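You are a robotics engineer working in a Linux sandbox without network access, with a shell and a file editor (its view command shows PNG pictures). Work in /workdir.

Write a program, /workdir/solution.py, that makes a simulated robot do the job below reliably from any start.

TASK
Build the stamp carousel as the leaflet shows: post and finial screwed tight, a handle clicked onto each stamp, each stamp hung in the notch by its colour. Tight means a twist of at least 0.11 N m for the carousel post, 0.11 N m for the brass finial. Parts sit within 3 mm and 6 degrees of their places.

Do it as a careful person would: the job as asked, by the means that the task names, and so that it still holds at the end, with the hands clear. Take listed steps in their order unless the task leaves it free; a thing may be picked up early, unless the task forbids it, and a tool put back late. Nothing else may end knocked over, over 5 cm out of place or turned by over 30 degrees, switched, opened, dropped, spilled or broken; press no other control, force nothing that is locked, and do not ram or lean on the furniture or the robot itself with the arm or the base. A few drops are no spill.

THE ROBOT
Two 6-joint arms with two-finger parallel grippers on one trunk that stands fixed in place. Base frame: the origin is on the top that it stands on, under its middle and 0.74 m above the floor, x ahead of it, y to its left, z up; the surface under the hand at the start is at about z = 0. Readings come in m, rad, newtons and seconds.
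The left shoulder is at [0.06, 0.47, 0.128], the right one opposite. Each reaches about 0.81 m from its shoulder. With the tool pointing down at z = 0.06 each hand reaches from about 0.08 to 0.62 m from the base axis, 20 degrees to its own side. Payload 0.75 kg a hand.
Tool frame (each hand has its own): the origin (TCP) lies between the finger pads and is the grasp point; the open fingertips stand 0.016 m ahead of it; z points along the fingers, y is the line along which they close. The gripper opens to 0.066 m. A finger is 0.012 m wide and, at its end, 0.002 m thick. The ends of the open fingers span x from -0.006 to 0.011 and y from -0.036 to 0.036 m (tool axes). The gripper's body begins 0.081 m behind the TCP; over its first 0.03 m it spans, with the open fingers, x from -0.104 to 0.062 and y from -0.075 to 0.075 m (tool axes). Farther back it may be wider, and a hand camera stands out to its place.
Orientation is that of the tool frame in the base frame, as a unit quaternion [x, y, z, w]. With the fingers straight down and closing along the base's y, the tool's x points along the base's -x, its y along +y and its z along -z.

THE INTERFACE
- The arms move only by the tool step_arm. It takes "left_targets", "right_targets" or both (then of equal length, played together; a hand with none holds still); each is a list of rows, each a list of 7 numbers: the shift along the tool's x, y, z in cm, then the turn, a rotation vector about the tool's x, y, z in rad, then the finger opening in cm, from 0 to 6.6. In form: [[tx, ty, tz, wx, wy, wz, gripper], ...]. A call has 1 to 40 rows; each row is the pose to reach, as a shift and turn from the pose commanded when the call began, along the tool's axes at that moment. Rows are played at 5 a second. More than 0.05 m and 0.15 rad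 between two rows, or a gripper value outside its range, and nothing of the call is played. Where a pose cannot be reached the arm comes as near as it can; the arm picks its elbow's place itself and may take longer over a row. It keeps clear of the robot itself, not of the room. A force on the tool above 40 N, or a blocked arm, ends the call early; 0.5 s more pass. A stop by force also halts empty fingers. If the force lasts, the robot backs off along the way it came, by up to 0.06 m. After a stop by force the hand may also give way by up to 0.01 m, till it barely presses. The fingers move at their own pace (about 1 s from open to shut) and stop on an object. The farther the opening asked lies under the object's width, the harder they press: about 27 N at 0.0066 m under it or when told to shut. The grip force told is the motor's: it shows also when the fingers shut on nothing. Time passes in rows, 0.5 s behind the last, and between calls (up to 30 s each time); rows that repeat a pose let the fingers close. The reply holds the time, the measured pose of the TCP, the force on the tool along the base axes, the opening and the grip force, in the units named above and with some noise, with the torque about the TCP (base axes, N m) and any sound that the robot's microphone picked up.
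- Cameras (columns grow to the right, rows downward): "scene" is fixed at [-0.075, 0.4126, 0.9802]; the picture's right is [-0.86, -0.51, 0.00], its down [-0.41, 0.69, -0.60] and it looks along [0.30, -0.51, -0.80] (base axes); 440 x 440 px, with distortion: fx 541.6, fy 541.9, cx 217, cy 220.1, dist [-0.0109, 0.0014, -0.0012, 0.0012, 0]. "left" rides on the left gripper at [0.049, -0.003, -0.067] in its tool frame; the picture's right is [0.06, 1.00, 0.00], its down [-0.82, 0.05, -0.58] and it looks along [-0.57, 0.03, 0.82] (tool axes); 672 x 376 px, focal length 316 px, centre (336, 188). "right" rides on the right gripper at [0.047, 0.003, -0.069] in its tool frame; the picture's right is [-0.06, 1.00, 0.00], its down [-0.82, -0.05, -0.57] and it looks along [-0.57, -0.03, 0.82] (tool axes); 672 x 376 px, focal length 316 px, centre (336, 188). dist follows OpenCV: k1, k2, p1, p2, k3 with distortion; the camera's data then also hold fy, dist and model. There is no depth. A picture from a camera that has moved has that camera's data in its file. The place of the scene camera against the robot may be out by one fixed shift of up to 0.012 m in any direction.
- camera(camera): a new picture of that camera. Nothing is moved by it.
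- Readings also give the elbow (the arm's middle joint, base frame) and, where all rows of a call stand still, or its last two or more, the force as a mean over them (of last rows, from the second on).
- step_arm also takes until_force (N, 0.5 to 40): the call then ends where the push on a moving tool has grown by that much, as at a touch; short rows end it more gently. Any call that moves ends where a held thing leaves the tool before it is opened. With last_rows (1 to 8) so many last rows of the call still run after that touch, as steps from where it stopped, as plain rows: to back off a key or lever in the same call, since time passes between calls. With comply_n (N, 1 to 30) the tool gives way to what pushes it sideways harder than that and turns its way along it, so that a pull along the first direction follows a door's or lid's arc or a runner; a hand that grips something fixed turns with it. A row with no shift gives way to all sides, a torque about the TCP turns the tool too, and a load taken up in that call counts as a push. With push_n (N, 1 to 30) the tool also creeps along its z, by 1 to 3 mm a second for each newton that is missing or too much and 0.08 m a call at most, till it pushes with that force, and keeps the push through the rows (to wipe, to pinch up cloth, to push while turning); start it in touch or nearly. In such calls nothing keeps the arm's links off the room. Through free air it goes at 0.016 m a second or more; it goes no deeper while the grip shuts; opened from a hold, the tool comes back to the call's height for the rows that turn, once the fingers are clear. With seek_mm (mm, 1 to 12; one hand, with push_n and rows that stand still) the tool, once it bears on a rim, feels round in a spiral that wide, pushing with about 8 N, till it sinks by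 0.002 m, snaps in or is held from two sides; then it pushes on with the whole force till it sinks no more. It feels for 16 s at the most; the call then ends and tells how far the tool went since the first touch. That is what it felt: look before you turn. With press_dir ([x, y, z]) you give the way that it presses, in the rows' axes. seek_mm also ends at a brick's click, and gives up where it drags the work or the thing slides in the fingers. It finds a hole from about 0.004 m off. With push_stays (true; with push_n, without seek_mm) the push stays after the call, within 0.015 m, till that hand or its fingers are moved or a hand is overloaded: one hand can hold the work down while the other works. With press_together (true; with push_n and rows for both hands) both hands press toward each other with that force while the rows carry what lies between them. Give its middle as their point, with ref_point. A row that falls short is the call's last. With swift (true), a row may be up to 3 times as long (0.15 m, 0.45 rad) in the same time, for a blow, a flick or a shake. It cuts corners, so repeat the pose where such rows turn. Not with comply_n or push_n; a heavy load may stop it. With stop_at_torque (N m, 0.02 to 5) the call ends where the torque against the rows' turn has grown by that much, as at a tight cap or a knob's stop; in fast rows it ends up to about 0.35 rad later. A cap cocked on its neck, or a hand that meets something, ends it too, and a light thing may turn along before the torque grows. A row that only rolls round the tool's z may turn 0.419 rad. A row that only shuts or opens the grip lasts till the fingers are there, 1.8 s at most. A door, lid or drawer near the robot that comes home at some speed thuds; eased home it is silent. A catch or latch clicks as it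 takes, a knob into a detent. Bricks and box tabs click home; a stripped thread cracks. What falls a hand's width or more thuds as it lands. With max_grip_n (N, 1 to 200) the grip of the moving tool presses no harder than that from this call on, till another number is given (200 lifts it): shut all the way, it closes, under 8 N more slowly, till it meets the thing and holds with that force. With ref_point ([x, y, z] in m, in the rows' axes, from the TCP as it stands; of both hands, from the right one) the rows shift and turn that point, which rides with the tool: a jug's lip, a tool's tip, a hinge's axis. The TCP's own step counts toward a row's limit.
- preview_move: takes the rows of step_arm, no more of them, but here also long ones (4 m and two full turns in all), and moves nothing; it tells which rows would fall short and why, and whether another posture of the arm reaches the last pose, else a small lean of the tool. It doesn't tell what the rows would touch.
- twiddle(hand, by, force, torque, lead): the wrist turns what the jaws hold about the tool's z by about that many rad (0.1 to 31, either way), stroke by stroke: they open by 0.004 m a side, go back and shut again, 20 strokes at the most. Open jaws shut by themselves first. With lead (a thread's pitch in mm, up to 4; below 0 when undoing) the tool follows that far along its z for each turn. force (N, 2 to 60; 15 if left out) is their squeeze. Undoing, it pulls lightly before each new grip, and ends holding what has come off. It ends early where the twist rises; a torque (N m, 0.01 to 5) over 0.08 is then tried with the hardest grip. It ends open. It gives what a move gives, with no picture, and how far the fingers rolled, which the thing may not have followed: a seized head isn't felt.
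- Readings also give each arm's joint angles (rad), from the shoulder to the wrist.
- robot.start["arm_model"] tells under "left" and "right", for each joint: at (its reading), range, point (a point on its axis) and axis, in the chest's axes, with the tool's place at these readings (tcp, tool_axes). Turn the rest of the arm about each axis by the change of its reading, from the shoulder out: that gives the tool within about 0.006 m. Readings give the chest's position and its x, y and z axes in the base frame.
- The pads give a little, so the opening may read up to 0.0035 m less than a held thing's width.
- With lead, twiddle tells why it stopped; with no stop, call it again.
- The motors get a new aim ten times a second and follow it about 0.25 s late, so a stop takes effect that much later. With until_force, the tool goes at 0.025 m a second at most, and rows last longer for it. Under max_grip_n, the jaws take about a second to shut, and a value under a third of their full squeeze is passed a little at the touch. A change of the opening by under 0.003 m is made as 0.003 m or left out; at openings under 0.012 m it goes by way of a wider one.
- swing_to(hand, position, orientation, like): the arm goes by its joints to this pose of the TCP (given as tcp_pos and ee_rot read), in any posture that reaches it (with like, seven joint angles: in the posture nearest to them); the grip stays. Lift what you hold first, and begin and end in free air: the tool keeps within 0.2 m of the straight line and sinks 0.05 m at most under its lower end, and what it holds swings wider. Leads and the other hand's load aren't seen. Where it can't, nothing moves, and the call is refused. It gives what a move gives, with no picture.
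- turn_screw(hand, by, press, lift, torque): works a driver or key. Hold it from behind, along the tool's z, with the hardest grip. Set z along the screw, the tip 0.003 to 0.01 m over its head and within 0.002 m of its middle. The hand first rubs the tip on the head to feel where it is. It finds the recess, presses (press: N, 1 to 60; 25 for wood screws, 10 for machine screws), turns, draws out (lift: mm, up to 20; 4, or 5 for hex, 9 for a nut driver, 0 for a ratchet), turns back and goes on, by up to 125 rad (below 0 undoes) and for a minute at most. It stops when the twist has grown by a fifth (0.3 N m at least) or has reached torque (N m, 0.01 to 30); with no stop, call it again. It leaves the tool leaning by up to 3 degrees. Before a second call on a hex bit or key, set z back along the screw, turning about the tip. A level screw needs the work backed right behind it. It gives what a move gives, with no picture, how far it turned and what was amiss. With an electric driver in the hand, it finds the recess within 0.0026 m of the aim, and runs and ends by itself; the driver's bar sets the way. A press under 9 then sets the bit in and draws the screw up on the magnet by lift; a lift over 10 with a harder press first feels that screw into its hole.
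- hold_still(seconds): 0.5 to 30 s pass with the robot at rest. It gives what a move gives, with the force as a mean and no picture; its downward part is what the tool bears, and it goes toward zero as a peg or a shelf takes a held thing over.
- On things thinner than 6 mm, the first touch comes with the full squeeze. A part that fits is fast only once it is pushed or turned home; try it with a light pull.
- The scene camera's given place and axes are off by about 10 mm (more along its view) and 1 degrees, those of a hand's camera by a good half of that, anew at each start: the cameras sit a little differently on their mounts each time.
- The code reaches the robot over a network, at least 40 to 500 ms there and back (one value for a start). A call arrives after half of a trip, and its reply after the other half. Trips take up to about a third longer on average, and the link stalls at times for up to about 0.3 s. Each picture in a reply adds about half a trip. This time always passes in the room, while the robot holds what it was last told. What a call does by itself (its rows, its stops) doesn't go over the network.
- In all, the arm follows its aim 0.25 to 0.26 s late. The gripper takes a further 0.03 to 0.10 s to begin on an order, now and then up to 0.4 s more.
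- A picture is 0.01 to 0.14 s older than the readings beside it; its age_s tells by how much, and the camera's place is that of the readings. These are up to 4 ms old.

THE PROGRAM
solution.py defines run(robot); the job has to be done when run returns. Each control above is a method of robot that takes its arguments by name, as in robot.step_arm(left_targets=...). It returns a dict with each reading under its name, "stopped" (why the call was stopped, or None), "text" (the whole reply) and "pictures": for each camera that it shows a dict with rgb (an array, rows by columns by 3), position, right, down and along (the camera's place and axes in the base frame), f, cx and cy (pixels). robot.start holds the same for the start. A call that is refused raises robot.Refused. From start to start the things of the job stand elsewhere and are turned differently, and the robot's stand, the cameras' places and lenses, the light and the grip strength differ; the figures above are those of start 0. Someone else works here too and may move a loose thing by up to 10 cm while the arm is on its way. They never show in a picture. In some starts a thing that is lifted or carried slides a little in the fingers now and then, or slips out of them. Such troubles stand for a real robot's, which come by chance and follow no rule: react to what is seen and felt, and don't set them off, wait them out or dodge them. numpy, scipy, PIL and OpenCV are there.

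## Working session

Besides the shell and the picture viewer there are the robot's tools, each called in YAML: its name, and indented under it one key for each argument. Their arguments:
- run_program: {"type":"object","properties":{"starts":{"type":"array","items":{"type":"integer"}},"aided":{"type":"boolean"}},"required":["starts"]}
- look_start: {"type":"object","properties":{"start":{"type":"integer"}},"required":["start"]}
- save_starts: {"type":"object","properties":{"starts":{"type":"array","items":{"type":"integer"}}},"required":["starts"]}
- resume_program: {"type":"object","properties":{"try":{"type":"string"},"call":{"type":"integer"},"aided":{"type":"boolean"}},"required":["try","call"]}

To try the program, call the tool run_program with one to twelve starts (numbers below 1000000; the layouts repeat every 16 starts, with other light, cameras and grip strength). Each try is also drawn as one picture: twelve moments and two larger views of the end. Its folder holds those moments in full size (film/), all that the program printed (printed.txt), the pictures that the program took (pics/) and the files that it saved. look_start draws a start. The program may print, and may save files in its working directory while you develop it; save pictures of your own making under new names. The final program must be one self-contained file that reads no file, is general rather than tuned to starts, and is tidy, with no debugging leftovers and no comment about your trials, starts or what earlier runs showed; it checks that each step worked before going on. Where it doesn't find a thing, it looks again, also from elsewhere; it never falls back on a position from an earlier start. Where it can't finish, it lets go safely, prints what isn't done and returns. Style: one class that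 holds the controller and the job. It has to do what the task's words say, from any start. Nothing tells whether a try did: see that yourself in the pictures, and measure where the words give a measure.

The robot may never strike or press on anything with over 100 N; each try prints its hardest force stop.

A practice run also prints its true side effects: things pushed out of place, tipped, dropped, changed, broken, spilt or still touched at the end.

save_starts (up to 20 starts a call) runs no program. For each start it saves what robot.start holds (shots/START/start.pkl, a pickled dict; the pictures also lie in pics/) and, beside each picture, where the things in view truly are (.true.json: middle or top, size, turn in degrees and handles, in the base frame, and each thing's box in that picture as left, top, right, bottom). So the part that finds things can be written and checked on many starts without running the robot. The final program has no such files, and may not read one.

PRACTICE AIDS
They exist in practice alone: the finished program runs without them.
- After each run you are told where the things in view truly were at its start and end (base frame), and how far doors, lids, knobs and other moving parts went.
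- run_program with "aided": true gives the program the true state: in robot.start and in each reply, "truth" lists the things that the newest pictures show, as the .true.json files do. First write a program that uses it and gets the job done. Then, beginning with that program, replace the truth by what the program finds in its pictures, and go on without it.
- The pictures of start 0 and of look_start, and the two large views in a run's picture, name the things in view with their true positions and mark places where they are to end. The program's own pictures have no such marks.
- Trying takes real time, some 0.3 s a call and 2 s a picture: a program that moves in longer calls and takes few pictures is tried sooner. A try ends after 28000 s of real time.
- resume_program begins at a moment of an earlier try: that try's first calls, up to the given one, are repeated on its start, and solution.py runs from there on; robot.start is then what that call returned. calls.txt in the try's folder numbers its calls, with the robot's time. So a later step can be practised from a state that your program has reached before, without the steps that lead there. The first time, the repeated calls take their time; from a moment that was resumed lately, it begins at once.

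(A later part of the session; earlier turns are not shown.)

```bash
cd /workdir && cat src/a_head.py src/b_arm.py src/c_parts.py
```

```text
"""Builds the stamp carousel: post, wheel and finial onto the foot, then a handle onto each stamp and the stamp into its notch.

All parts are turned bodies, so one outline fit finds them in the pictures of the hand cameras. The same fits calibrate the
arms and the cameras' mounts as the job goes on. Lengths are in metres and angles in radians unless a table says otherwise.
"""
from functools import lru_cache, partial
from types import SimpleNamespace as Record

import cv2
import numpy as np
from scipy.spatial.transform import Rotation

cv2.setNumThreads(1)
UP, FLAT = np.array([0., 0., 1.]), np.array([1., 1., 0.])
NOWHERE = -UP    # the place of a part that is not on the table


def mm(values, columns=None):
    values = np.array(values, float) / 1000
    return values.reshape(-1, columns) if columns else values


def norm(v):
    return np.linalg.norm(v, axis=-1)


def unit(v):
    v = np.asarray(v, float)
    return v / (norm(v)[..., None] + 1e-12)


def cross(a, b):
    return a[..., [1, 2, 0]] * b[..., [2, 0, 1]] - a[..., [2, 0, 1]] * b[..., [1, 2, 0]]


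def among(thing, things):
    return any(thing is other for other in things)


def level(angle):
    """The level unit vector with this heading."""
    return np.array([np.cos(angle), np.sin(angle), 0.])


def heading(v):
    return np.arctan2(v[1], v[0])


def across(axis):
    """Two unit vectors at right angles to the axis and to each other; the first is level."""
    first = unit(cross(UP, axis)) if abs(axis[2]) < .95 else unit(cross(np.array([0., 1., 0.]), axis))
    return np.array([first, cross(axis, first)])


def rotation(vector):
    return cv2.Rodrigues(np.asarray(vector, float))[0]


def rotvec(matrix):
    return Rotation.from_matrix(matrix).as_rotvec()


def turning(first, second):
    """The least rotation that takes the first direction to the second."""
    normal = cross(first, second)
    return rotation(unit(normal if norm(normal) > 1e-6 else across(first)[0]) * np.arctan2(norm(normal), first @ second))


def rot_y(angle):
    c, s = np.cos(angle), np.sin(angle)
    return np.array([[c, 0, s], [0, 1, 0], [-s, 0, c]])


def rot_z(angle):
    c, s = np.cos(angle), np.sin(angle)
    return np.array([[c, -s, 0], [s, c, 0], [0, 0, 1]])


def facing(yaw, lean=0.):
    """The tool pointing down, with its camera looking toward yaw and its fingers leaning that way."""
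    return rot_z(yaw) @ rot_y(np.pi - lean)


# ---------------------------------------------------------------------------------------------------------------- the arms

JOINTS = [0, 1, 3, 4, 5, 6]
UPPER_ARM, FOREARM, HAND = np.array([.06, 0, .30]), .30, .20
REACH = norm(UPPER_ARM) + FOREARM
SAG = np.radians([0, -.226, -.145, -1.28, -.615, 0])    # how far each joint trails its aim, per N m of the arm's weight
GIVE = np.radians([.16, .14, .16, .65, .38, .55])       # the same per N m of a load on the tool
OPEN = .066
INWARD, FOLDED = 1.32, 2.72    # how far an arm may swing toward the trunk, and fold its elbow, and stay clear of the robot
# Where the cameras look over the table from, and where the arms wait: x, y, z of the tool, then heading and lean in degrees.
SURVEY = {
    'left': [(.35, .25, .22, -20, -10), (.36, .07, .20, 30, -10), (.33, .08, .21, -15, 15), (.37, .14, .22, -70, -10),
             (.27, .09, .22, -120, -10), (.20, .24, .22, -100, -10), (.29, .28, .22, -150, -10)],
    'right': [(.36, -.25, .22, -80, -10), (.22, -.40, .22, -20, -10), (.31, -.36, .21, 10, 15), (.24, -.13, .22, -20, -10),
              (.33, -.14, .21, 10, 15), (.33, -.14, .22, 60, -10), (.27, -.10, .22, 120, -10), (.25, -.12, .22, -160, -10),
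              (.29, -.37, .22, 150, -10)]}
REST = {'left': (.30, .40, .24, -20, 0), 'right': (.30, -.42, .24, 10, 0)}


def forward(arm, q):
    """The tool's pose at these joint angles, with a point and the axis of each joint."""
    base = rot_z(q[0])
    elbow = arm.shoulder + base @ rot_y(q[1]) @ UPPER_ARM
    fore = base @ rot_y(q[1] + q[2])
    wrist = elbow + fore[:, 2] * FOREARM
    rolled = fore @ rot_z(q[3])
    tool = rolled @ rot_y(q[4]) @ rot_z(q[5])
    return Record(p=wrist + tool[:, 2] * HAND, R=tool, points=np.array([arm.shoulder, arm.shoulder, elbow, wrist, wrist, wrist]),
                  axes=np.array([UP, base[:, 1], base[:, 1], fore[:, 2], rolled[:, 1], tool[:, 2]]))


def inverse(arm, p, R):
    """The joint angles for tool poses, elbow up and wrist bent downward; not a number where there are none."""
    x, y, z = (p - R[..., 2] * HAND - arm.shoulder).T
    radial, upper = np.hypot(x, y), REACH - FOREARM
    span = np.hypot(radial, z)
    span = np.where((span > .1) & (span < REACH - .004), span, np.nan)
    slope, swing = np.arctan2(radial, z), np.arctan2(y, x)
    shoulder = slope - np.arccos((span ** 2 + upper ** 2 - FOREARM ** 2) / (2 * span * upper)) - np.arctan2(UPPER_ARM[0], UPPER_ARM[2])
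    fore = slope + np.arccos((span ** 2 + FOREARM ** 2 - upper ** 2) / (2 * span * FOREARM))
    c, s, cf, sf = np.cos(swing), np.sin(swing), np.cos(fore), np.sin(fore)
    M = (np.array([[cf * c, -s, sf * c], [cf * s, c, sf * s], [-sf, 0 * c, cf]]).T @ R).T
    wrist = np.arctan2(M[2, 1], M[2, 0]), np.arccos(np.clip(M[2, 2], -1, 1)), np.arctan2(M[1, 2], -M[0, 2])
    q = np.array([swing, shoulder, fore - shoulder, *wrist]).T
    readings = q - arm.cal[:6]
    return np.where(((readings > arm.limits[:, 0]) & (readings < arm.limits[:, 1])).all(-1, keepdims=True), q, np.nan)


def weight(chain):
    """The torque of the arm's own weight on each joint."""
    P = chain.points
    masses = np.array([.8, .7, .6])
    centres = np.array([(P[1] + P[2]) / 2, (P[2] + P[3]) / 2, P[3] + chain.R[:, 2] * .09])
    torque = np.zeros(6)
    for joint, link in ((1, 0), (2, 1), (3, 2), (4, 2)):
        moment = masses[link:] @ (centres[link:] - P[joint])
        torque[joint] = 9.81 * (moment[0] * chain.axes[joint, 1] - moment[1] * chain.axes[joint, 0])
    return torque


def slack(arm, q):
    """How far each joint trails its aim: the part due to weight, and the part due to friction (either way)."""
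    load = weight(forward(arm, q))
    return load * SAG, np.radians([.13, .143 + .126 * abs(load[1]), .38, .115, .17, .1])


def bend(arm, load):
    """True joint angles minus their readings under this load, as calibrated."""
    return arm.cal[:6] + load * arm.cal[[12, 12, 13, 14, 14, 14]]


def true_chain(arm, q):
    return forward(arm, q + bend(arm, weight(forward(arm, q))))


def solve(arm, p, R):
    """The joint readings at which the tool truly has this pose, or None."""
    q = inverse(arm, p, R)
    return None if np.isnan(q[0]) else q - bend(arm, weight(forward(arm, q)))


def subdivide(arm, path, shift, turn):
    """The path after its first posture, with postures put in so that the tool's steps stay within these bounds."""
    steps = []
    for first, last in zip(path, path[1:]):
        chains = [forward(arm, q) for q in np.linspace(first, last, 9 if abs(last - first).max() > .15 else 2)]
        need = max(max(norm(a.p - b.p) / shift, norm(rotvec(a.R.T @ b.R)) / turn) for a, b in zip(chains, chains[1:]))
        steps += list(np.linspace(first, last, int(need * (len(chains) - 1)) + 2)[1:])
    return steps


def station(arm, pose, twist=0.):
    yaw, lean = np.radians(pose[3:])
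    return solve(arm, np.array(pose[:3]), facing(yaw + twist, lean))


def tool_pose(reply, hand):
    return np.array(reply[hand + '_tcp_pos']), Rotation.from_quat(reply[hand + '_ee_rot']).as_matrix()


def camera_pose(picture):
    axes = np.array([picture['right'], picture['down'], picture['along']]).T
    return np.array(picture['position']), Rotation.from_matrix(axes).as_matrix()


# --------------------------------------------------------------------------------------------------------------- the parts

# Hue in degrees, chroma and brightness of each material, as: none below, full from, full up to, none above.
PAINT = {'red': ((-10, -3, 13, 19), (.12, .3, 9, 9), (40, 80, 999, 999)),
         'yellow': ((46, 52, 64, 74), (.16, .4, 9, 9), (70, 140, 999, 999)),
         'green': ((85, 105, 145, 160), (.25, .4, 9, 9), (25, 50, 999, 999)),
         'blue': ((190, 203, 232, 245), (.12, .3, 9, 9), (30, 60, 999, 999)),
         'purple': ((-105, -92, -55, -42), (.1, .28, 9, 9), (30, 60, 999, 999)),
         'pink': ((-62, -45, 12, 26), (.0, .06, .75, .95), (30, 60, 999, 999)),
         'brass': ((32, 39, 57, 66), (.45, .8, 9, 9), (20, 40, 999, 999)),
         'beech': ((29, 36, 58, 66), (.14, .26, .95, 1.2), (60, 110, 999, 999)),
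         'walnut': ((10, 17, 29, 35), (.18, .36, 1.2, 1.5), (12, 25, 180, 230)),
         'rubber': ((-14, -6, 14, 22), (.3, .55, 9, 9), (10, 20, 999, 999)),
         'black': ((-120, -100, 70, 95), (-1, 0, .32, .45), (-1, 0, 115, 210))}
MAT = -.015 + .18j    # the mat's tint in neutral light
COLOURS = ('red', 'yellow', 'green', 'blue', 'purple', 'pink')    # the leaflet's order, anticlockwise round the wheel
BOARD_TOP, BLOCK_TOP = .010, .0197
# Heights above the table at which a part meets the pin that it goes onto, comes to rest on it, and ends when it is home.
FITS = {'post': mm([38, 31.2, 26]), 'wheel': mm([132, 96, 96]), 'finial': mm([132, 126.5, 120]), 'handle': mm([29, 20.7, 19.7])}
PITCH = {'post': .00125, 'finial': .001}
DOT = mm([34, 0, 6])                       # where the middle of a colour dot lies on the wheel
NOTCH = mm([58, 0, 66.8])                  # where the handle of a hung stamp stands, from the foot's middle
HOVER = .008                               # how far above that it slides in
# How a part may have moved in the fingers: by sliding up or down; a handle, with its round head, also by turning aside.
SLIPS = [(0, 0), (-.005, 0), (-.01, 0), (.007, 0), (.014, 0), (0, .3), (0, -.3), (0, .6), (0, -.6)]
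SPIRAL = np.array([0 * UP] * 2 + [level(angle) for angle in np.radians([0, 120, 240, 60, 180, 300])])    # where a fit is tried


def part(paint, profile, solids, core, rests, grasp, width, trim=()):
    """Lengths in mm, angles in degrees.
    profile: radius and height of its outline; solids: radius, bottom and top of the cylinders that stand for it;
    core: radius and height of its thickest piece; rests: height of the core and tilt in the ways that it may come to rest;
    grasp: the height at which it is taken from above, from the side, and where on the pads (x, and back from the tips);
    width: least and most opening when held; trim: other materials, each with the heights between which it lies."""
    solids = mm(solids, 3)
    ring = np.array([level(a) for a in np.arange(6) * np.pi / 3])
    cuts = [(r, z) for r, low, high in solids if r > .004 for z in np.linspace(low, high, int((high - low) / .016) + 3)[1:-1]]
    rims = [r * level(a) + UP * z for r, low, high in solids for z in (low, high) for a in np.linspace(0, 6.28, 4 + int(r / .004))[1:]]
    return Record(paint=paint, profile=mm(profile, 2), solids=solids, core=mm(core), grasp=mm(grasp), width=mm(width),
                  trim=trim, length=max(high for r, _, high in solids if r > .004),
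                  rests=[(z / 1000, np.radians(tilt)) for z, tilt in rests], rims=np.array(rims),
                  inside=np.concatenate([ring * r * .7 + UP * z for r, z in cuts]),
                  outside=np.concatenate([ring * (r * 1.15 + .005) + UP * z for r, z in cuts]))


PARTS = {
    'foot': part('black', [0, 0, 60, 0, 60, 6, 58, 7.5, 15.5, 15, 12, 26, 4, 26, 4, 37, 3, 38, 0, 38],
                 [60, 0, 8, 38, 8, 13, 14, 13, 26, 4, 26, 38], (45, 9), [(9, 0)], (33.5, 33.5, 3, 5), (3.5, 10)),
    'post': part('brass', [0, 0, 12, 0, 12, 14, 9, 14, 9, 66, 13, 66, 13, 70, 5, 70, 5, 93, 4, 94, 3, 94, 3, 105, 2, 106, 0, 106],
                 [12, 0, 14, 9, 14, 66, 13, 66, 70, 4.5, 70, 106], (11, 50), [(50, 0), (12.5, 89)], (51, 42, 1, 6), (16, 25)),
    'wheel': part('beech', [0, 0, 75.3, 0, 75.3, 8, 15, 8, 15, 24, 0, 24],
                  [75, 0, 8, 15, 8, 24], (55, 6), [(6, 0)], (17, 17, 2.5, 6), (25, 31)),
    'finial': part('brass', [0, 0, 12.4, 0, 12.4, 11.5, 10.8, 18, 6.7, 23, 1.5, 27, 0, 27],
                   [12.4, 0, 18, 7, 18, 27], (12.4, 11), [(11, 0), (12.4, 90)], (9, 8, 1.5, 5.5), (20, 26)),
    'handle': part('walnut', [0, 0, 10, 0, 10, 11, 4.5, 16, 4.5, 35.2, 11.8, 35.2, 12.5, 39.6, 12.5, 46.8, 10.1, 52, 4.3, 56, 0, 56],
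                   [10, 0, 13, 4.5, 13, 35, 12.5, 35, 54], (12.5, 44),
                   [(44, 0), (54, 0), (63.7, 0), (12.5, 86), (22.5, 86), (12.5, 100), (22.5, 72)], (43.2, 43.2, 3, 6.5), (17, 27)),
    **{colour: part(colour, [0, 0, 17, 0, 17, 3, 18, 3, 18, 19, 17, 19.7, 3.5, 19.7, 3.5, 28.3, 2.5, 29.4, 0, 29.4],
                    [18, 0, 19.7, 3.5, 19.7, 29], (18, 12), [(12, 0), (22, 0), (18, 90), (16, 145), (17, 180)], (11.5, 11, 3, 7), (31, 37),
                    [('rubber', -1, 2.9), ('beech', 19.8, 30)]) for colour in COLOURS},
    **{kind: Record(paint=paint, profile=mm(profile, 2), solids=mm(solids, 3), core=mm(core), trim=())
       for kind, paint, profile, solids, core in [
           ('rim', 'beech', [0, 0, 75.3, 0, 75.3, 8, 0, 8], [], (55, 4)),
           ('hub', 'beech', [0, 6, 15, 6, 15, 24, 0, 24], [15, 6, 24], (15, 6)),
           *((colour + ' dot', colour, [0, -.01, 8, -.01, 8, 0, 0, 0], [], (8, 0)) for colour in COLOURS)]}}


def ramp(x, knots):
    return np.clip(np.minimum((x - knots[0]) / (knots[1] - knots[0]), (knots[3] - x) / (knots[3] - knots[2] + 1e-6)), 0, 1)


def tint(rgb):
    """The colour apart from its brightness, as a complex number."""
    logs = np.log(rgb.astype(np.float32) + 6)
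    return logs[..., 0] - (logs[..., 1] + logs[..., 2]) / 2 + .866j * (logs[..., 1] - logs[..., 2])


def shades(rgb):
    """Hue in degrees, chroma and brightness."""
    colour = tint(rgb)
    return np.angle(colour, deg=True), abs(colour), np.maximum(np.maximum(rgb[..., 0], rgb[..., 1]), rgb[..., 2]).astype(np.float32)


def likeness(paint, rgb, leeway=0):
    """How well these pixels fit a material, from 0 to 1. Dark ones, which take on the hue of what lies near, are given leeway."""
    hues, chromas, values = PAINT[paint]
    hue, chroma, value = shades(rgb)
    middle = (hues[1] + hues[2]) / 2
    off = (hue - middle + 180) % 360 - 180
    by_hue = ramp(middle + off - np.sign(off) * np.minimum(abs(off), leeway * ramp(value, (-1, 0, 100, 170))), hues)
    if paint == 'black':
        by_hue = np.maximum(by_hue, np.clip(2 - chroma / .06, 0, 1))
    return by_hue * ramp(chroma, chromas) * ramp(value, values)


def mat_tint(views, low=0, high=255):
    """The tint of the mat where it is about this bright in these pictures."""
    cells = [project(view, CELLS[::4, ::4].reshape(-1, 3)) for view in views]
    rgb = np.concatenate([sample(view.image, p)[in_view(view, p)] for view, p in zip(views, cells)])
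    tints = tint(rgb)
    green = tints[((tints * np.exp(-2.1j)).real > .04) & (low <= rgb[:, 1]) & (rgb[:, 1] <= high)]
    return np.median(green.real) + 1j * np.median(green.imag) if len(green) > 50 else MAT


def white_balance(cast):
    """A table of levels that takes this colour cast out of a picture and leaves full white as it is."""
    levels, gains = np.arange(256.)[:, None], np.exp(-2 / 3 * (cast * np.exp(-2j * np.pi / 3 * np.arange(3))).real)
    return np.minimum(levels * gains ** (1 - (levels / 255) ** 12), 255).round().astype(np.uint8)[None]


def bare(arm, rgb):
    """Whether these pixels show the mat, by its tint in this arm's camera."""
    change = (tint(rgb) - arm.mat) * np.exp(-2.1j)
    return (change.real > -.065) & (abs(change) < .2)


def solids_of(things):
    """Rows of base point, axis, radius and length."""
    rows = [(*(thing.o + thing.a * low), *thing.a, r, high - low) for thing in things for r, low, high in PARTS[thing.kind].solids]
    return np.array(rows).reshape(-1, 8)


def core_of(thing):
    return thing.o + thing.a * PARTS[thing.kind].core[1]


def top_of(thing):
    return thing.o[2] + (PARTS[thing.kind].rims @ turning(UP, thing.a)[2]).max()


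def notch_of(colour):
    return rot_z(COLOURS.index(colour) * np.pi / 3) @ NOTCH


def upright(thing):
    return thing.a[2] > .97


def solid_distance(points, solids):
    """The distance of each point from the nearest of these cylinders."""
    if not len(solids):
        return np.full(len(points), 1.)
    base, axis, radius, length = solids[:, :3], solids[:, 3:6], solids[:, 6], solids[:, 7]
    along = points @ axis.T - (base * axis).sum(1)
    squared = (points ** 2).sum(1)[:, None] - 2 * points @ base.T + (base ** 2).sum(1)
    out, over = np.sqrt(np.maximum(squared - along ** 2, 0)) - radius, abs(along - length / 2) - length / 2
    return np.where((out > 0) & (over > 0), np.hypot(out, over), np.maximum(out, over)).min(1)


def box_distance(points, box):
    excess = abs((points - box.centre) @ box.axes) - box.half
    return norm(np.maximum(excess, 0)) + np.minimum(excess.max(1), 0)


def hidden(points, eye, solids, margin=.001):
    """Whether one of these cylinders stands between each point and the eye."""
    base, axis, radius, length = solids[:, :3], solids[:, 3:6], solids[:, 6] + margin, solids[:, 7]
    sight = eye - points
    along, rate = points @ axis.T - (base * axis).sum(1), sight @ axis.T + 1e-12
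    a = (sight ** 2).sum(1)[:, None] - rate ** 2 + 1e-12
    b = (points * sight).sum(1)[:, None] - sight @ base.T - along * rate
    c = (points ** 2).sum(1)[:, None] - 2 * points @ base.T + (base ** 2).sum(1) - along ** 2 - radius ** 2
    root = np.sqrt(np.maximum(b * b - a * c, 0))
    bottom, top = -along / rate, (length - along) / rate
    enter = np.maximum(np.maximum((-b - root) / a, np.minimum(bottom, top)), .02)
    return (enter < np.minimum(np.minimum((-b + root) / a, np.maximum(bottom, top)), 1)).any(1)
```

```bash
cd /workdir && cat src/d_vision.py src/e_world.py src/f_class.py
```

```text
# ------------------------------------------------------------------------------------------------------------ the pictures

# One finger in the tool's axes, y counted from its pad: the corners that bound what it hides, and three of its sharp edges.
FINGER_HULL = mm([7, 0, 16, 0, 0, 16, 8.6, 2.2, 14.5, 15.5, 18, -20.7, 22, 24, -27, 28, 32, -50, 0, 45, -52, -29, 7, -55, -20, 5, -34], 3)
FINGER_EDGES = [(mm([15.41, 17.93, -20.7]), mm([8.56, 2.16, 14.24]), 20), (mm([7.04, -.07, 15.56]), mm([.53, -.13, 15.5]), 5),
                (mm([-2.43, .1, 13.11]), mm([-19.86, 4.99, -34.27]), 20)]
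# How far the calibration may be from nought: joint offsets, the camera's shift and turn, and the joints' give under weight.
CAL_SPREAD = np.r_[np.radians([1.2, 1.2, 1.2, 2, 2, 2]), mm([7, 7, 7]), np.radians([.6, .6, .6, .1, .2, .4])]
AREA = np.array([[-.02, -.62], [.70, .36]])    # where the job's things are looked for


def project(view, points):
    local = (points - view.eye) @ view.R
    return local[..., :2] / np.maximum(local[..., 2:], 1e-3) * view.f + view.centre


def sight(view, pixels):
    return np.c_[(pixels - view.centre) / view.f, np.ones(len(pixels))] @ view.R.T


def sample(image, pixels, border=cv2.BORDER_REPLICATE):
    flat = pixels.reshape(-1, 2)
    padded = np.zeros((len(flat) // 256 + 1, 256, 2), np.float32)
    padded.reshape(-1, 2)[:len(flat)] = np.clip(flat, -9999, 9999)
    values = cv2.remap(image, padded, None, cv2.INTER_LINEAR, borderMode=border)
    return values.reshape(-1, *image.shape[2:])[:len(flat)].reshape(pixels.shape[:-1] + image.shape[2:])


def in_view(view, pixels):
    return sample(view.free, pixels, cv2.BORDER_CONSTANT) > 250


def mount(arm):
    """The camera's place and axes in the tool's frame."""
    return arm.camera[0] + arm.cal[6:9], rotation(arm.cal[9:12]) @ arm.camera[1]


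def place_camera(view):
    view.chain = forward(view.arm, view.q + bend(view.arm, view.load))
    shift, turn = mount(view.arm)
    view.eye, view.R = view.chain.p + view.chain.R @ shift, view.chain.R @ turn


def mask_fingers(view):
    free = np.full(view.image.shape[:2], 255, np.uint8)
    for side in (1, -1):
        corners = (FINGER_HULL + [0, view.width / 2, 0]) * [1, side, 1]
        hull = cv2.convexHull(project(view, view.chain.p + corners @ view.chain.R.T).astype(np.int32))
        cv2.fillConvexPoly(free, hull, 0)
    view.free = cv2.erode(free, np.ones((7, 7), np.uint8), borderValue=0)


def outline(profile, origin, axis, eye, step):
    """Points on the visible outline of a turned body, about step apart, with their outward normals."""
    r, z = profile.T
    height = (eye - origin) @ axis
    toward = eye - origin - height * axis
    distance = norm(toward) + 1e-9
    frame = np.array([toward / distance, cross(axis, toward / distance), axis])
    dr, dz = np.diff(r), np.diff(z)
    length = np.hypot(dr, dz)
    out, up = dz / length, -dr / length
    limit = np.arccos(np.clip((out * r[:-1] - up * (height - z[:-1])) / (np.maximum(out, 1e-9) * distance), -1, 1))
    rows = []
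    for i in range(len(length)):
        if 0 < limit[i] < np.pi:
            count = max(1, round(length[i] / step))
            rows += [(i + (k + .5) / count, limit[i], 0) for k in range(count)]
        if i and dr[i - 1] * dz[i] > dz[i - 1] * dr[i]:
            count = round(abs(limit[i] - limit[i - 1]) * r[i] / step)
            rows += [(i, limit[i - 1] + (limit[i] - limit[i - 1]) * (k + .5) / count, 1) for k in range(count)]
    rows = np.array(rows).reshape(-1, 3)
    index, angle, on_rim = np.r_[rows, rows * [1, -1, 1]].T
    i, c, s, knots = index.astype(int), np.cos(angle), np.sin(angle), np.arange(len(r))
    points = np.c_[c * np.interp(index, knots, r), s * np.interp(index, knots, r), np.interp(index, knots, z)]
    rays = unit([distance, 0, height] - points)
    normals = np.c_[out[i] * c, out[i] * s, up[i]]
    rim = unit(cross(rays, np.c_[-s, c, 0 * c]))
    rim *= np.sign((rim * (normals + np.c_[out[i - 1] * c, out[i - 1] * s, up[i - 1]])).sum(1))[:, None]
    normals = np.where(on_rim[:, None] > 0, rim, normals)
    probes = (points + normals * .0003)[:, None] + rays[:, None] * np.geomspace(.002, np.hypot(z[-1], 2 * r.max()), 18)[:, None]
    seen = ~(np.hypot(probes[..., 0], probes[..., 1]) < np.interp(probes[..., 2], z, r, left=-1, right=-1)).any(1)
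    return origin + points[seen] @ frame, normals[seen] @ frame


def edges(view, pixels, normals, paint, reach):
    """The offset along each normal at which the material ends, the edge's contrast, and the likeness just inside it."""
    steps = np.arange(-reach - 3, reach + 3.1, .5)
    line = pixels[:, None] + normals[:, None] * steps[:, None]
    aside = (normals[:, ::-1] * [.9, -.9])[:, None]
    rgb = sample(view.image, np.array([line - aside, line, line + aside])).astype(np.float32).mean(0)
    like, tone = likeness(paint, rgb, 22), np.sqrt(rgb)
    jump = tone[:, 3:-9] - tone[:, 9:-3]
    contrast = norm(jump - .5 * jump.mean(-1, keepdims=True))
    inner, outer = (like[:, :-12] + like[:, 2:-10]) / 2, (like[:, 10:-2] + like[:, 12:]) / 2
    merit = contrast ** .75 * (.3 + inner) * (1.3 - outer) * np.exp(-.5 * (steps[6:-6] / (reach + 1)) ** 2)
    rows, best = np.arange(len(pixels)), merit.argmax(1)
    window = rgb[rows[:, None], best[:, None] + np.arange(13)]
    levels = (window * unit(window[:, :3].mean(1) - window[:, -3:].mean(1))[:, None]).sum(2)
    slope = levels[:, :-2] - levels[:, 2:]
    slope = np.maximum(slope - .4 * slope.max(1, keepdims=True), 0) + 1e-6
    offsets = steps[6:-6][best] + slope @ np.arange(-2.5, 2.6, .5) / slope.sum(1)
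    return offsets, contrast[rows, best], likeness(paint, window[:, [0, 2]], 8).mean(1)


def edge_slopes(view, points, normals, pivot):
    """How each point moves along its normal in the picture as its body shifts and turns about the pivot."""
    local = (points - view.eye) @ view.R
    gradient = np.c_[normals, -(normals * local[:, :2]).sum(1) / local[:, 2]] * (view.f / local[:, 2:]) @ view.R.T
    return np.c_[gradient, cross(points - pivot, gradient)]


def trace(view, piece, pivot, reach, solids):
    """Holds a part's outline against a picture. None if too little of it shows."""
    model, centre = PARTS[piece.kind], core_of(piece)
    depth = (centre - view.eye) @ view.R[:, 2]
    if depth < .05 or norm(centre - view.eye) > .55 or (abs(project(view, centre) - view.centre) > view.centre + 120).any():
        return None
    points, normals = outline(model.profile, piece.o, piece.a, view.eye, max(3 * depth / view.f, model.core[0] / 14))
    pixels = project(view, points)
    shown = in_view(view, pixels) & ~hidden(points, view.eye, solids)
    if shown.sum() < max(10, .1 * len(shown)):
        return None
    points, pixels, normals = points[shown], pixels[shown], unit((normals[shown] @ view.R)[:, :2])
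    paints, heights = np.full(len(points), model.paint, object), (points - piece.o) @ piece.a * 1000
    for paint, low, high in model.trim:
        paints[(low < heights) & (heights < high)] = paint
    offsets, contrast, inner = measured = np.zeros((3, len(points)))
    for paint in set(paints):
        measured[:, paints == paint] = edges(view, pixels[paints == paint], normals[paints == paint], paint, reach)
    sharp = ramp(contrast, (.2, .6, 99, 99)) * ramp(abs(offsets), (-1, 0, 1, 2.2))
    return Record(kind=piece.kind, shown=shown.mean(), size=model.core[0] / depth * view.f,
                  slopes=edge_slopes(view, points, normals, pivot), offsets=offsets,
                  trust=ramp(contrast, (.15, .5, 99, 99)) * (.3 + .7 * inner), sharp=sharp * ramp(contrast, (-1, 1.5, 99, 99)),
                  score=sharp.mean() * (.4 + .6 * ramp(inner.mean(), (.1, .6, 9, 9))))


def normal_equations(slopes, offsets, trust, scale):
    weights = trust / (1 + (offsets / scale) ** 2)
    return slopes.T @ (slopes * weights[:, None]), slopes.T @ (offsets * weights)


def shifted(piece, pivot, step):
    turn = rotation(step[3:])
    return Record(kind=piece.kind, o=pivot + step[:3] + turn @ (piece.o - pivot), a=turn @ piece.a)


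def fit(views, pieces, spread, solids, reaches=(6, 4, 2, 2)):
    """Fits a part, and the pieces that move with it, to their outlines in these pictures.
    spread: how far it may shift along, and turn about, the base's axes; solids: what may hide it."""
    prior = np.diag(np.asarray(spread, float) ** -2) if np.ndim(spread) == 1 else np.linalg.inv(spread)
    moved, traces = np.zeros(6), []
    for reach in reaches:
        pivot = core_of(pieces[0])
        traces = [t for piece in pieces for blinds in [np.r_[solids, solids_of(other for other in pieces if other is not piece)]]
                  for t in (trace(view, piece, pivot, reach, blinds) for view in views) if t]
        if not traces:
            return None
        slopes, offsets, trust = (np.concatenate([getattr(t, name) for t in traces]) for name in ('slopes', 'offsets', 'trust'))
        step = np.zeros(6)
        for scale in (.6 * reach, .35 * reach, .25 * reach):
            matrix, pull = normal_equations(slopes, offsets - slopes @ step, trust * .3, scale)
            step += np.linalg.solve(matrix + prior, pull - prior @ (moved + step))
        pieces, moved = [shifted(piece, pivot, step) for piece in pieces], moved + step
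    return Record(**vars(pieces[0]), pieces=pieces, traces=traces, information=matrix, pull=prior @ moved, moved=moved, size=traces[0].size,
                  score=np.average([t.score for t in traces], weights=[t.shown * t.size for t in traces]), shown=sum(t.shown for t in traces),
                  sharp=np.concatenate([t.sharp for t in traces]))


def plain(found, least=.55):
    """Whether a fit shows its part beyond doubt."""
    return bool(found and found.score > least and found.shown > .4)


def fit_wheel(view, wheel, spread, solids):
    """Fits the wheel by its hub, its rim and its colour dots. The heading of the red notch is None unless a dot shows well."""
    pieces, frame = [Record(kind=kind, o=wheel.o, a=wheel.a) for kind in ('hub', 'rim')], turning(UP, wheel.a)
    ring = np.array([wheel.o + frame @ rot_z(angle) @ DOT for angle in np.arange(72) * np.pi / 36])
    pixels = project(view, ring)
    rgb, shown = sample(view.image, pixels), in_view(view, pixels) & ~hidden(ring, view.eye, np.r_[solids, solids_of(pieces)])
    votes = sum(np.roll(likeness(colour, rgb) * shown, -12 * k) for k, colour in enumerate(COLOURS))
    votes = sum(np.roll(votes, k) * (3 - abs(k)) for k in range(-2, 3)) / 9
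    if votes.max() > .8:
        pieces += [Record(kind=colour + ' dot', o=ring[(votes.argmax() + 12 * k) % 72], a=wheel.a) for k, colour in enumerate(COLOURS)]
    found = fit([view], pieces, spread, solids, (14, 8, 5, 3, 2))
    if found:
        dots = sum(t.score * t.shown for t in found.traces if t.kind.endswith('dot'))
        found.kind, found.yaw = 'wheel', heading(found.pieces[2].o - found.o) if dots > .9 else None
    return found


def guesses(views, kind, rests, count):
    """Poses at which the colours in these pictures suggest such a part, the likeliest first."""
    model = PARTS[kind]
    maps, centres, axes = [], [], []
    for view in views:
        free = (view.free[::2, ::2] > 0).astype(np.float32)
        like = likeness(model.paint, cv2.GaussianBlur(view.image, (3, 3), 0)[::2, ::2]) * free
        maps.append(np.dstack([like, free]))
        blurred = cv2.GaussianBlur(like, (0, 0), .25 * model.core[0] * view.f / max(1.15 * view.eye[2], .1))
        rows, columns = np.nonzero((blurred == cv2.dilate(blurred, np.ones((7, 7)))) & (blurred > .25))
        best = np.argsort(-blurred[rows, columns])[:30]
        for ray in sight(view, 2. * np.c_[columns[best], rows[best]]):
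            for height, tilt in rests:
                centre = view.eye + ray * (height - view.eye[2]) / min(ray[2], -1e-3)
                if norm(centre - view.eye) < .5 and (centre[:2] > AREA[0]).all() and (centre[:2] < AREA[1]).all():
                    for yaw in np.arange(16 if tilt else 1) * np.pi / 8:
                        centres.append(centre)
                        axes.append(level(yaw) * np.sin(tilt) + UP * np.cos(tilt))

    def merit(centres, axes):
        side = unit(cross(axes + [1e-3, 0, 0], UP))
        frames, origins, shares = np.stack([side, cross(axes, side), axes], 1), centres - axes * model.core[1], []
        for probes in (model.inside, model.outside):
            points, sums = origins[:, None] + probes @ frames, np.zeros((len(origins), 2))
            for view, colours in zip(views, maps):
                near = (norm(centres - view.eye) < .5) & (abs(project(view, centres) - view.centre) < view.centre + 30).all(1)
                sums[near] += sample(colours, project(view, points[near]) / 2, cv2.BORDER_CONSTANT).mean(1)
            shares.append(sums[:, 0] / (sums[:, 1] + .1 * np.sqrt(len(views))))
        return shares[0] - .6 * shares[1]

    if not centres:
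        return []
    centres, axes = np.array(centres), np.array(axes)
    order = np.argsort(-merit(centres, axes))
    cells = np.c_[centres[order] / model.core[0], axes[order] * 1.5].round()
    order = order[np.sort(np.unique(cells, axis=0, return_index=True)[1])[:count]]
    centres, axes, rows = centres[order], axes[order], np.arange(len(order))
    for step in max(model.length, 2 * model.core[0]) * np.array([.2, .12, .07, .035]):
        trials = centres[:, None] + step * np.array([0 * UP] + [level(a + step * 999) for a in np.arange(8) * np.pi / 4])
        merits = merit(trials.reshape(-1, 3), axes.repeat(9, 0)).reshape(-1, 9)
        centres, best = trials[rows, merits.argmax(1)], merits.max(1)
    return [Record(kind=kind, o=centres[i] - axes[i] * model.core[1], a=axes[i]) for i in np.argsort(-best) if best[i] > .12]


def deepest_shade(views, block):
    """The chroma of the most colourful patches of a block, which tells red from pink however the light bleaches their tops."""
    first, second = across(block.a)
    rim = np.array([.016 * (np.cos(a) * first + np.sin(a) * second) + z * block.a for a in np.arange(24) * np.pi / 12 for z in (.006, .013)])
    pixels = [project(view, block.o + rim) for view in views]
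    hue, chroma, _ = shades(np.concatenate([sample(view.image, p)[in_view(view, p)] for view, p in zip(views, pixels)]))
    return np.percentile(np.r_[chroma[abs(hue + 10) < 26], 0], 90)


def overlap(first, second):
    """Whether two parts would claim the same room."""
    inner = first.o + np.outer(np.linspace(.25, .75, 5) * PARTS[first.kind].length, first.a)
    return solid_distance(inner, solids_of([second])).min() < .002


# ---------------------------------------------------------------------------------------------------------------- the room

LEAFLET_LEAN = np.radians(30)
BOARD_HALF = mm([80, 57.5, 5])
BOARD_PEGS = mm([(x, y, 5) for x in (-55, 0, 55) for y in (-30, 30)])
CLUTTER_TOP = .03
CELL = .003
CELLS = np.stack(np.meshgrid(np.arange(*AREA[:, 0], CELL), np.arange(*AREA[:, 1], CELL), 0.), -1)[:, :, 0]


def cell_of(points):
    return (points[..., :2] - AREA[0]) / CELL


# Cylinders that stand for the trunk and the arms' bases.
ROBOT = np.array([(0, 0, 0, *UP, .08, .6)] + [(.06, y, 0, *UP, r, h) for y in (-.47, .47) for r, h in ((.112, .078), (.07, .19))])
# Cuts through a finger: z, least and most x, inner and outer y from the pad, and the room to be left round it.
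FINGER_CUTS = mm([16, 0, 7, 0, 2, 0, 10, -3, 9, 0, 4.5, 0, 3, -6, 10.5, 1, 8, 0, -5, -9, 12, 1.5, 11, .5, -13, -12, 14, 2, 15, 1,
                  -21, -15, 15.5, 3, 18, 1.5, -33, -20, 19, 4, 23, 2, -45, -25, 23, 5, 27, 3, -58, -29, 26, 5, 29, 4], 6)
# Balls that fill the rest of the hand: rail, camera, bracket and wrist.
HAND_BALLS = mm([(x, y, z, 14) for x, z in ((-13, -82), (13, -82), (-23, -98), (23, -98)) for y in range(-66, 67, 22)]
                + [(x, y, z, 14) for x, z in ((36, -70), (52, -68), (53, -88)) for y in (-9, 9)]
                + [(x, y, z, 18) for x in (-54, -80, -106) for y in (-14, 14) for z in (-106, -126)]
                + [(0, 0, z, 42) for z in range(-120, -221, -25)])


@lru_cache(None)
def hand_balls(opening_mm):
    fingers = [(x, side * (opening_mm / 2000 + y), z, room) for z, low, high, inner, outer, room in FINGER_CUTS
               for side in (1, -1) for x, y in ((low, inner), (high, inner), (low, outer), ((low + high) / 2, outer), (high, outer))]
    return np.r_[fingers, HAND_BALLS]


def hold_of(kind, lean=0., skew=0., shallow=0.):
    """How a part sits in the hand, as its origin and axis in the tool's frame. The hand leans from that axis about the line of
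    the pads, and is skewed about its own z."""
    top, side, x, back = PARTS[kind].grasp
    axis = rot_z(skew) @ rot_y(-lean) @ -UP
    height, x = (top, x) if abs(lean) < .3 else (side, .003)
    return Record(kind=kind, o=[x, 0, .016 - back + shallow] - axis * height, a=axis, lean=lean, skew=skew,
                  price=1.2 * bool(shallow) + 4 * abs(skew))


def in_room(hold, chain):
    return Record(kind=hold.kind, o=chain.p + chain.R @ hold.o, a=chain.R @ hold.a)


def block_of(handle, colour):
    return Record(kind=colour, o=handle.o - handle.a * BLOCK_TOP, a=handle.a)


def bring(hold, origin, axis, R):
    """The tool's pose, turned the least from R, that has what it holds at this place."""
    R = turning(R @ hold.a, axis) @ R
    return origin - R @ hold.o, R


def way_out(arm, p, R):
    """The shift that lifts the tool by one unit between the pads; close to the arm's base it slants away from that."""
    outward = (p - arm.shoulder) * FLAT
    way = UP + unit(outward) * .7 * (norm(outward) < .16)
    way -= (way @ R[:, 1]) * R[:, 1]
    return way / way[2]


def strain(arm, q, R):
    """How awkward and inexact these postures are, and how near to where the arm has been stopped before."""
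    spare = np.minimum(q - arm.cal[:6] - arm.limits[:, 0], arm.limits[:, 1] - q + arm.cal[:6]).min(1)
    return (5 * np.maximum(.75 - q[:, 2], 0) + 3 * np.maximum(q[:, 2] - 2.4, 0) + .15 * q[:, 3] ** 2 + 6 * np.maximum(.7 - q[:, 4], 0)
            + 1.2 * (1 + R[:, 2, 2]) + 3 * R[:, 2, 1] ** 2 + 50 * np.maximum(.07 - spare, 0)
            + sum(4 * (abs(q - stop).max(1) < .25) for stop in arm.stops))

class Trouble(Exception):
    """A step did not go as planned and has to be tried again."""


class Carousel:
    """The controller and the job."""

    def __init__(self, robot):
        self.robot = robot
        self.left, self.right = self.arms = [self.new_arm(hand, index) for index, hand in enumerate(('left', 'right'))]
        self.read(robot.start)
        for arm in self.arms:
            arm.aim = arm.q + slack(arm, arm.q)[0]
        self.parts = [Record(kind=kind, o=NOWHERE, a=UP, known=False, spot=None, seat=None, block=None, done=False)
                      for kind in ('foot', 'post', 'wheel', 'finial') + COLOURS + ('handle',) * 6]
        self.foot, self.post, self.wheel, self.finial = self.parts[:4]
        self.blocks, self.handles = self.parts[4:10], self.parts[10:]
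        self.anchor, self.wheel_yaw = self.foot, 0.    # the part by which the carousel is followed; the heading of the red notch
        self.foot.seat, self.foot.done, self.site = np.zeros(3), True, None    # site: where the foot is to be moved to
        self.views, self.spots, self.doubts, self.leaflets, self.boards = [], [], [], [], []
        self.clutter, self.unknown = np.ones(CELLS.shape[:2], np.float32), np.zeros(CELLS.shape[:2], np.float32)
        self.least_gap, self.whim, self.reviews, self.shaken, self.patience = .0015, 0 * UP, 0, False, 24

    @property
    def things(self):
        """The parts whose places are known."""
        return [thing for thing in self.parts if thing.known]

    def new_arm(self, hand, index):
        start = self.robot.start
        model, picture = start['arm_model'][hand], start['pictures'][hand]
        (p, R), (eye, axes) = tool_pose(start, hand), camera_pose(picture)
        limits = np.array(model['range'])[JOINTS] * [[1], [1], [1], [.7], [1], [1]] + [.04, -.04]
        limits[0], limits[2, 1] = (-INWARD, 2) if hand == 'left' else (-2, INWARD), FOLDED
        return Record(name=hand, index=index, shoulder=np.add(model['point'][1], start['chest position']), limits=limits,
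                      signs=np.array([-1, 1, 1, -1, 1, -1] if hand == 'left' else [1] * 6),
                      camera=(R.T @ (eye - p), R.T @ axes), cal=np.zeros(15), cal_prior=(np.zeros(15), np.diag(CAL_SPREAD ** -2)),
                      side=np.zeros(6), opening=OPEN, held=None, parked=False, stops=[], balance=white_balance(0))

    def read(self, reply):
        self.reply = reply
        for arm in self.arms:
            arm.q = np.array(reply[arm.name + '_joint angles'])[JOINTS] * arm.signs
            chain = forward(arm, arm.q)
            jacobian = cross(chain.axes, chain.p - chain.points).T
            miss = tool_pose(reply, arm.name)[0] - chain.p
            arm.q = arm.q + np.clip(jacobian.T @ np.linalg.solve(jacobian @ jacobian.T + .01 * np.eye(3), miss), -5e-4, 5e-4)
            arm.width = reply[arm.name + '_grip_width']
```

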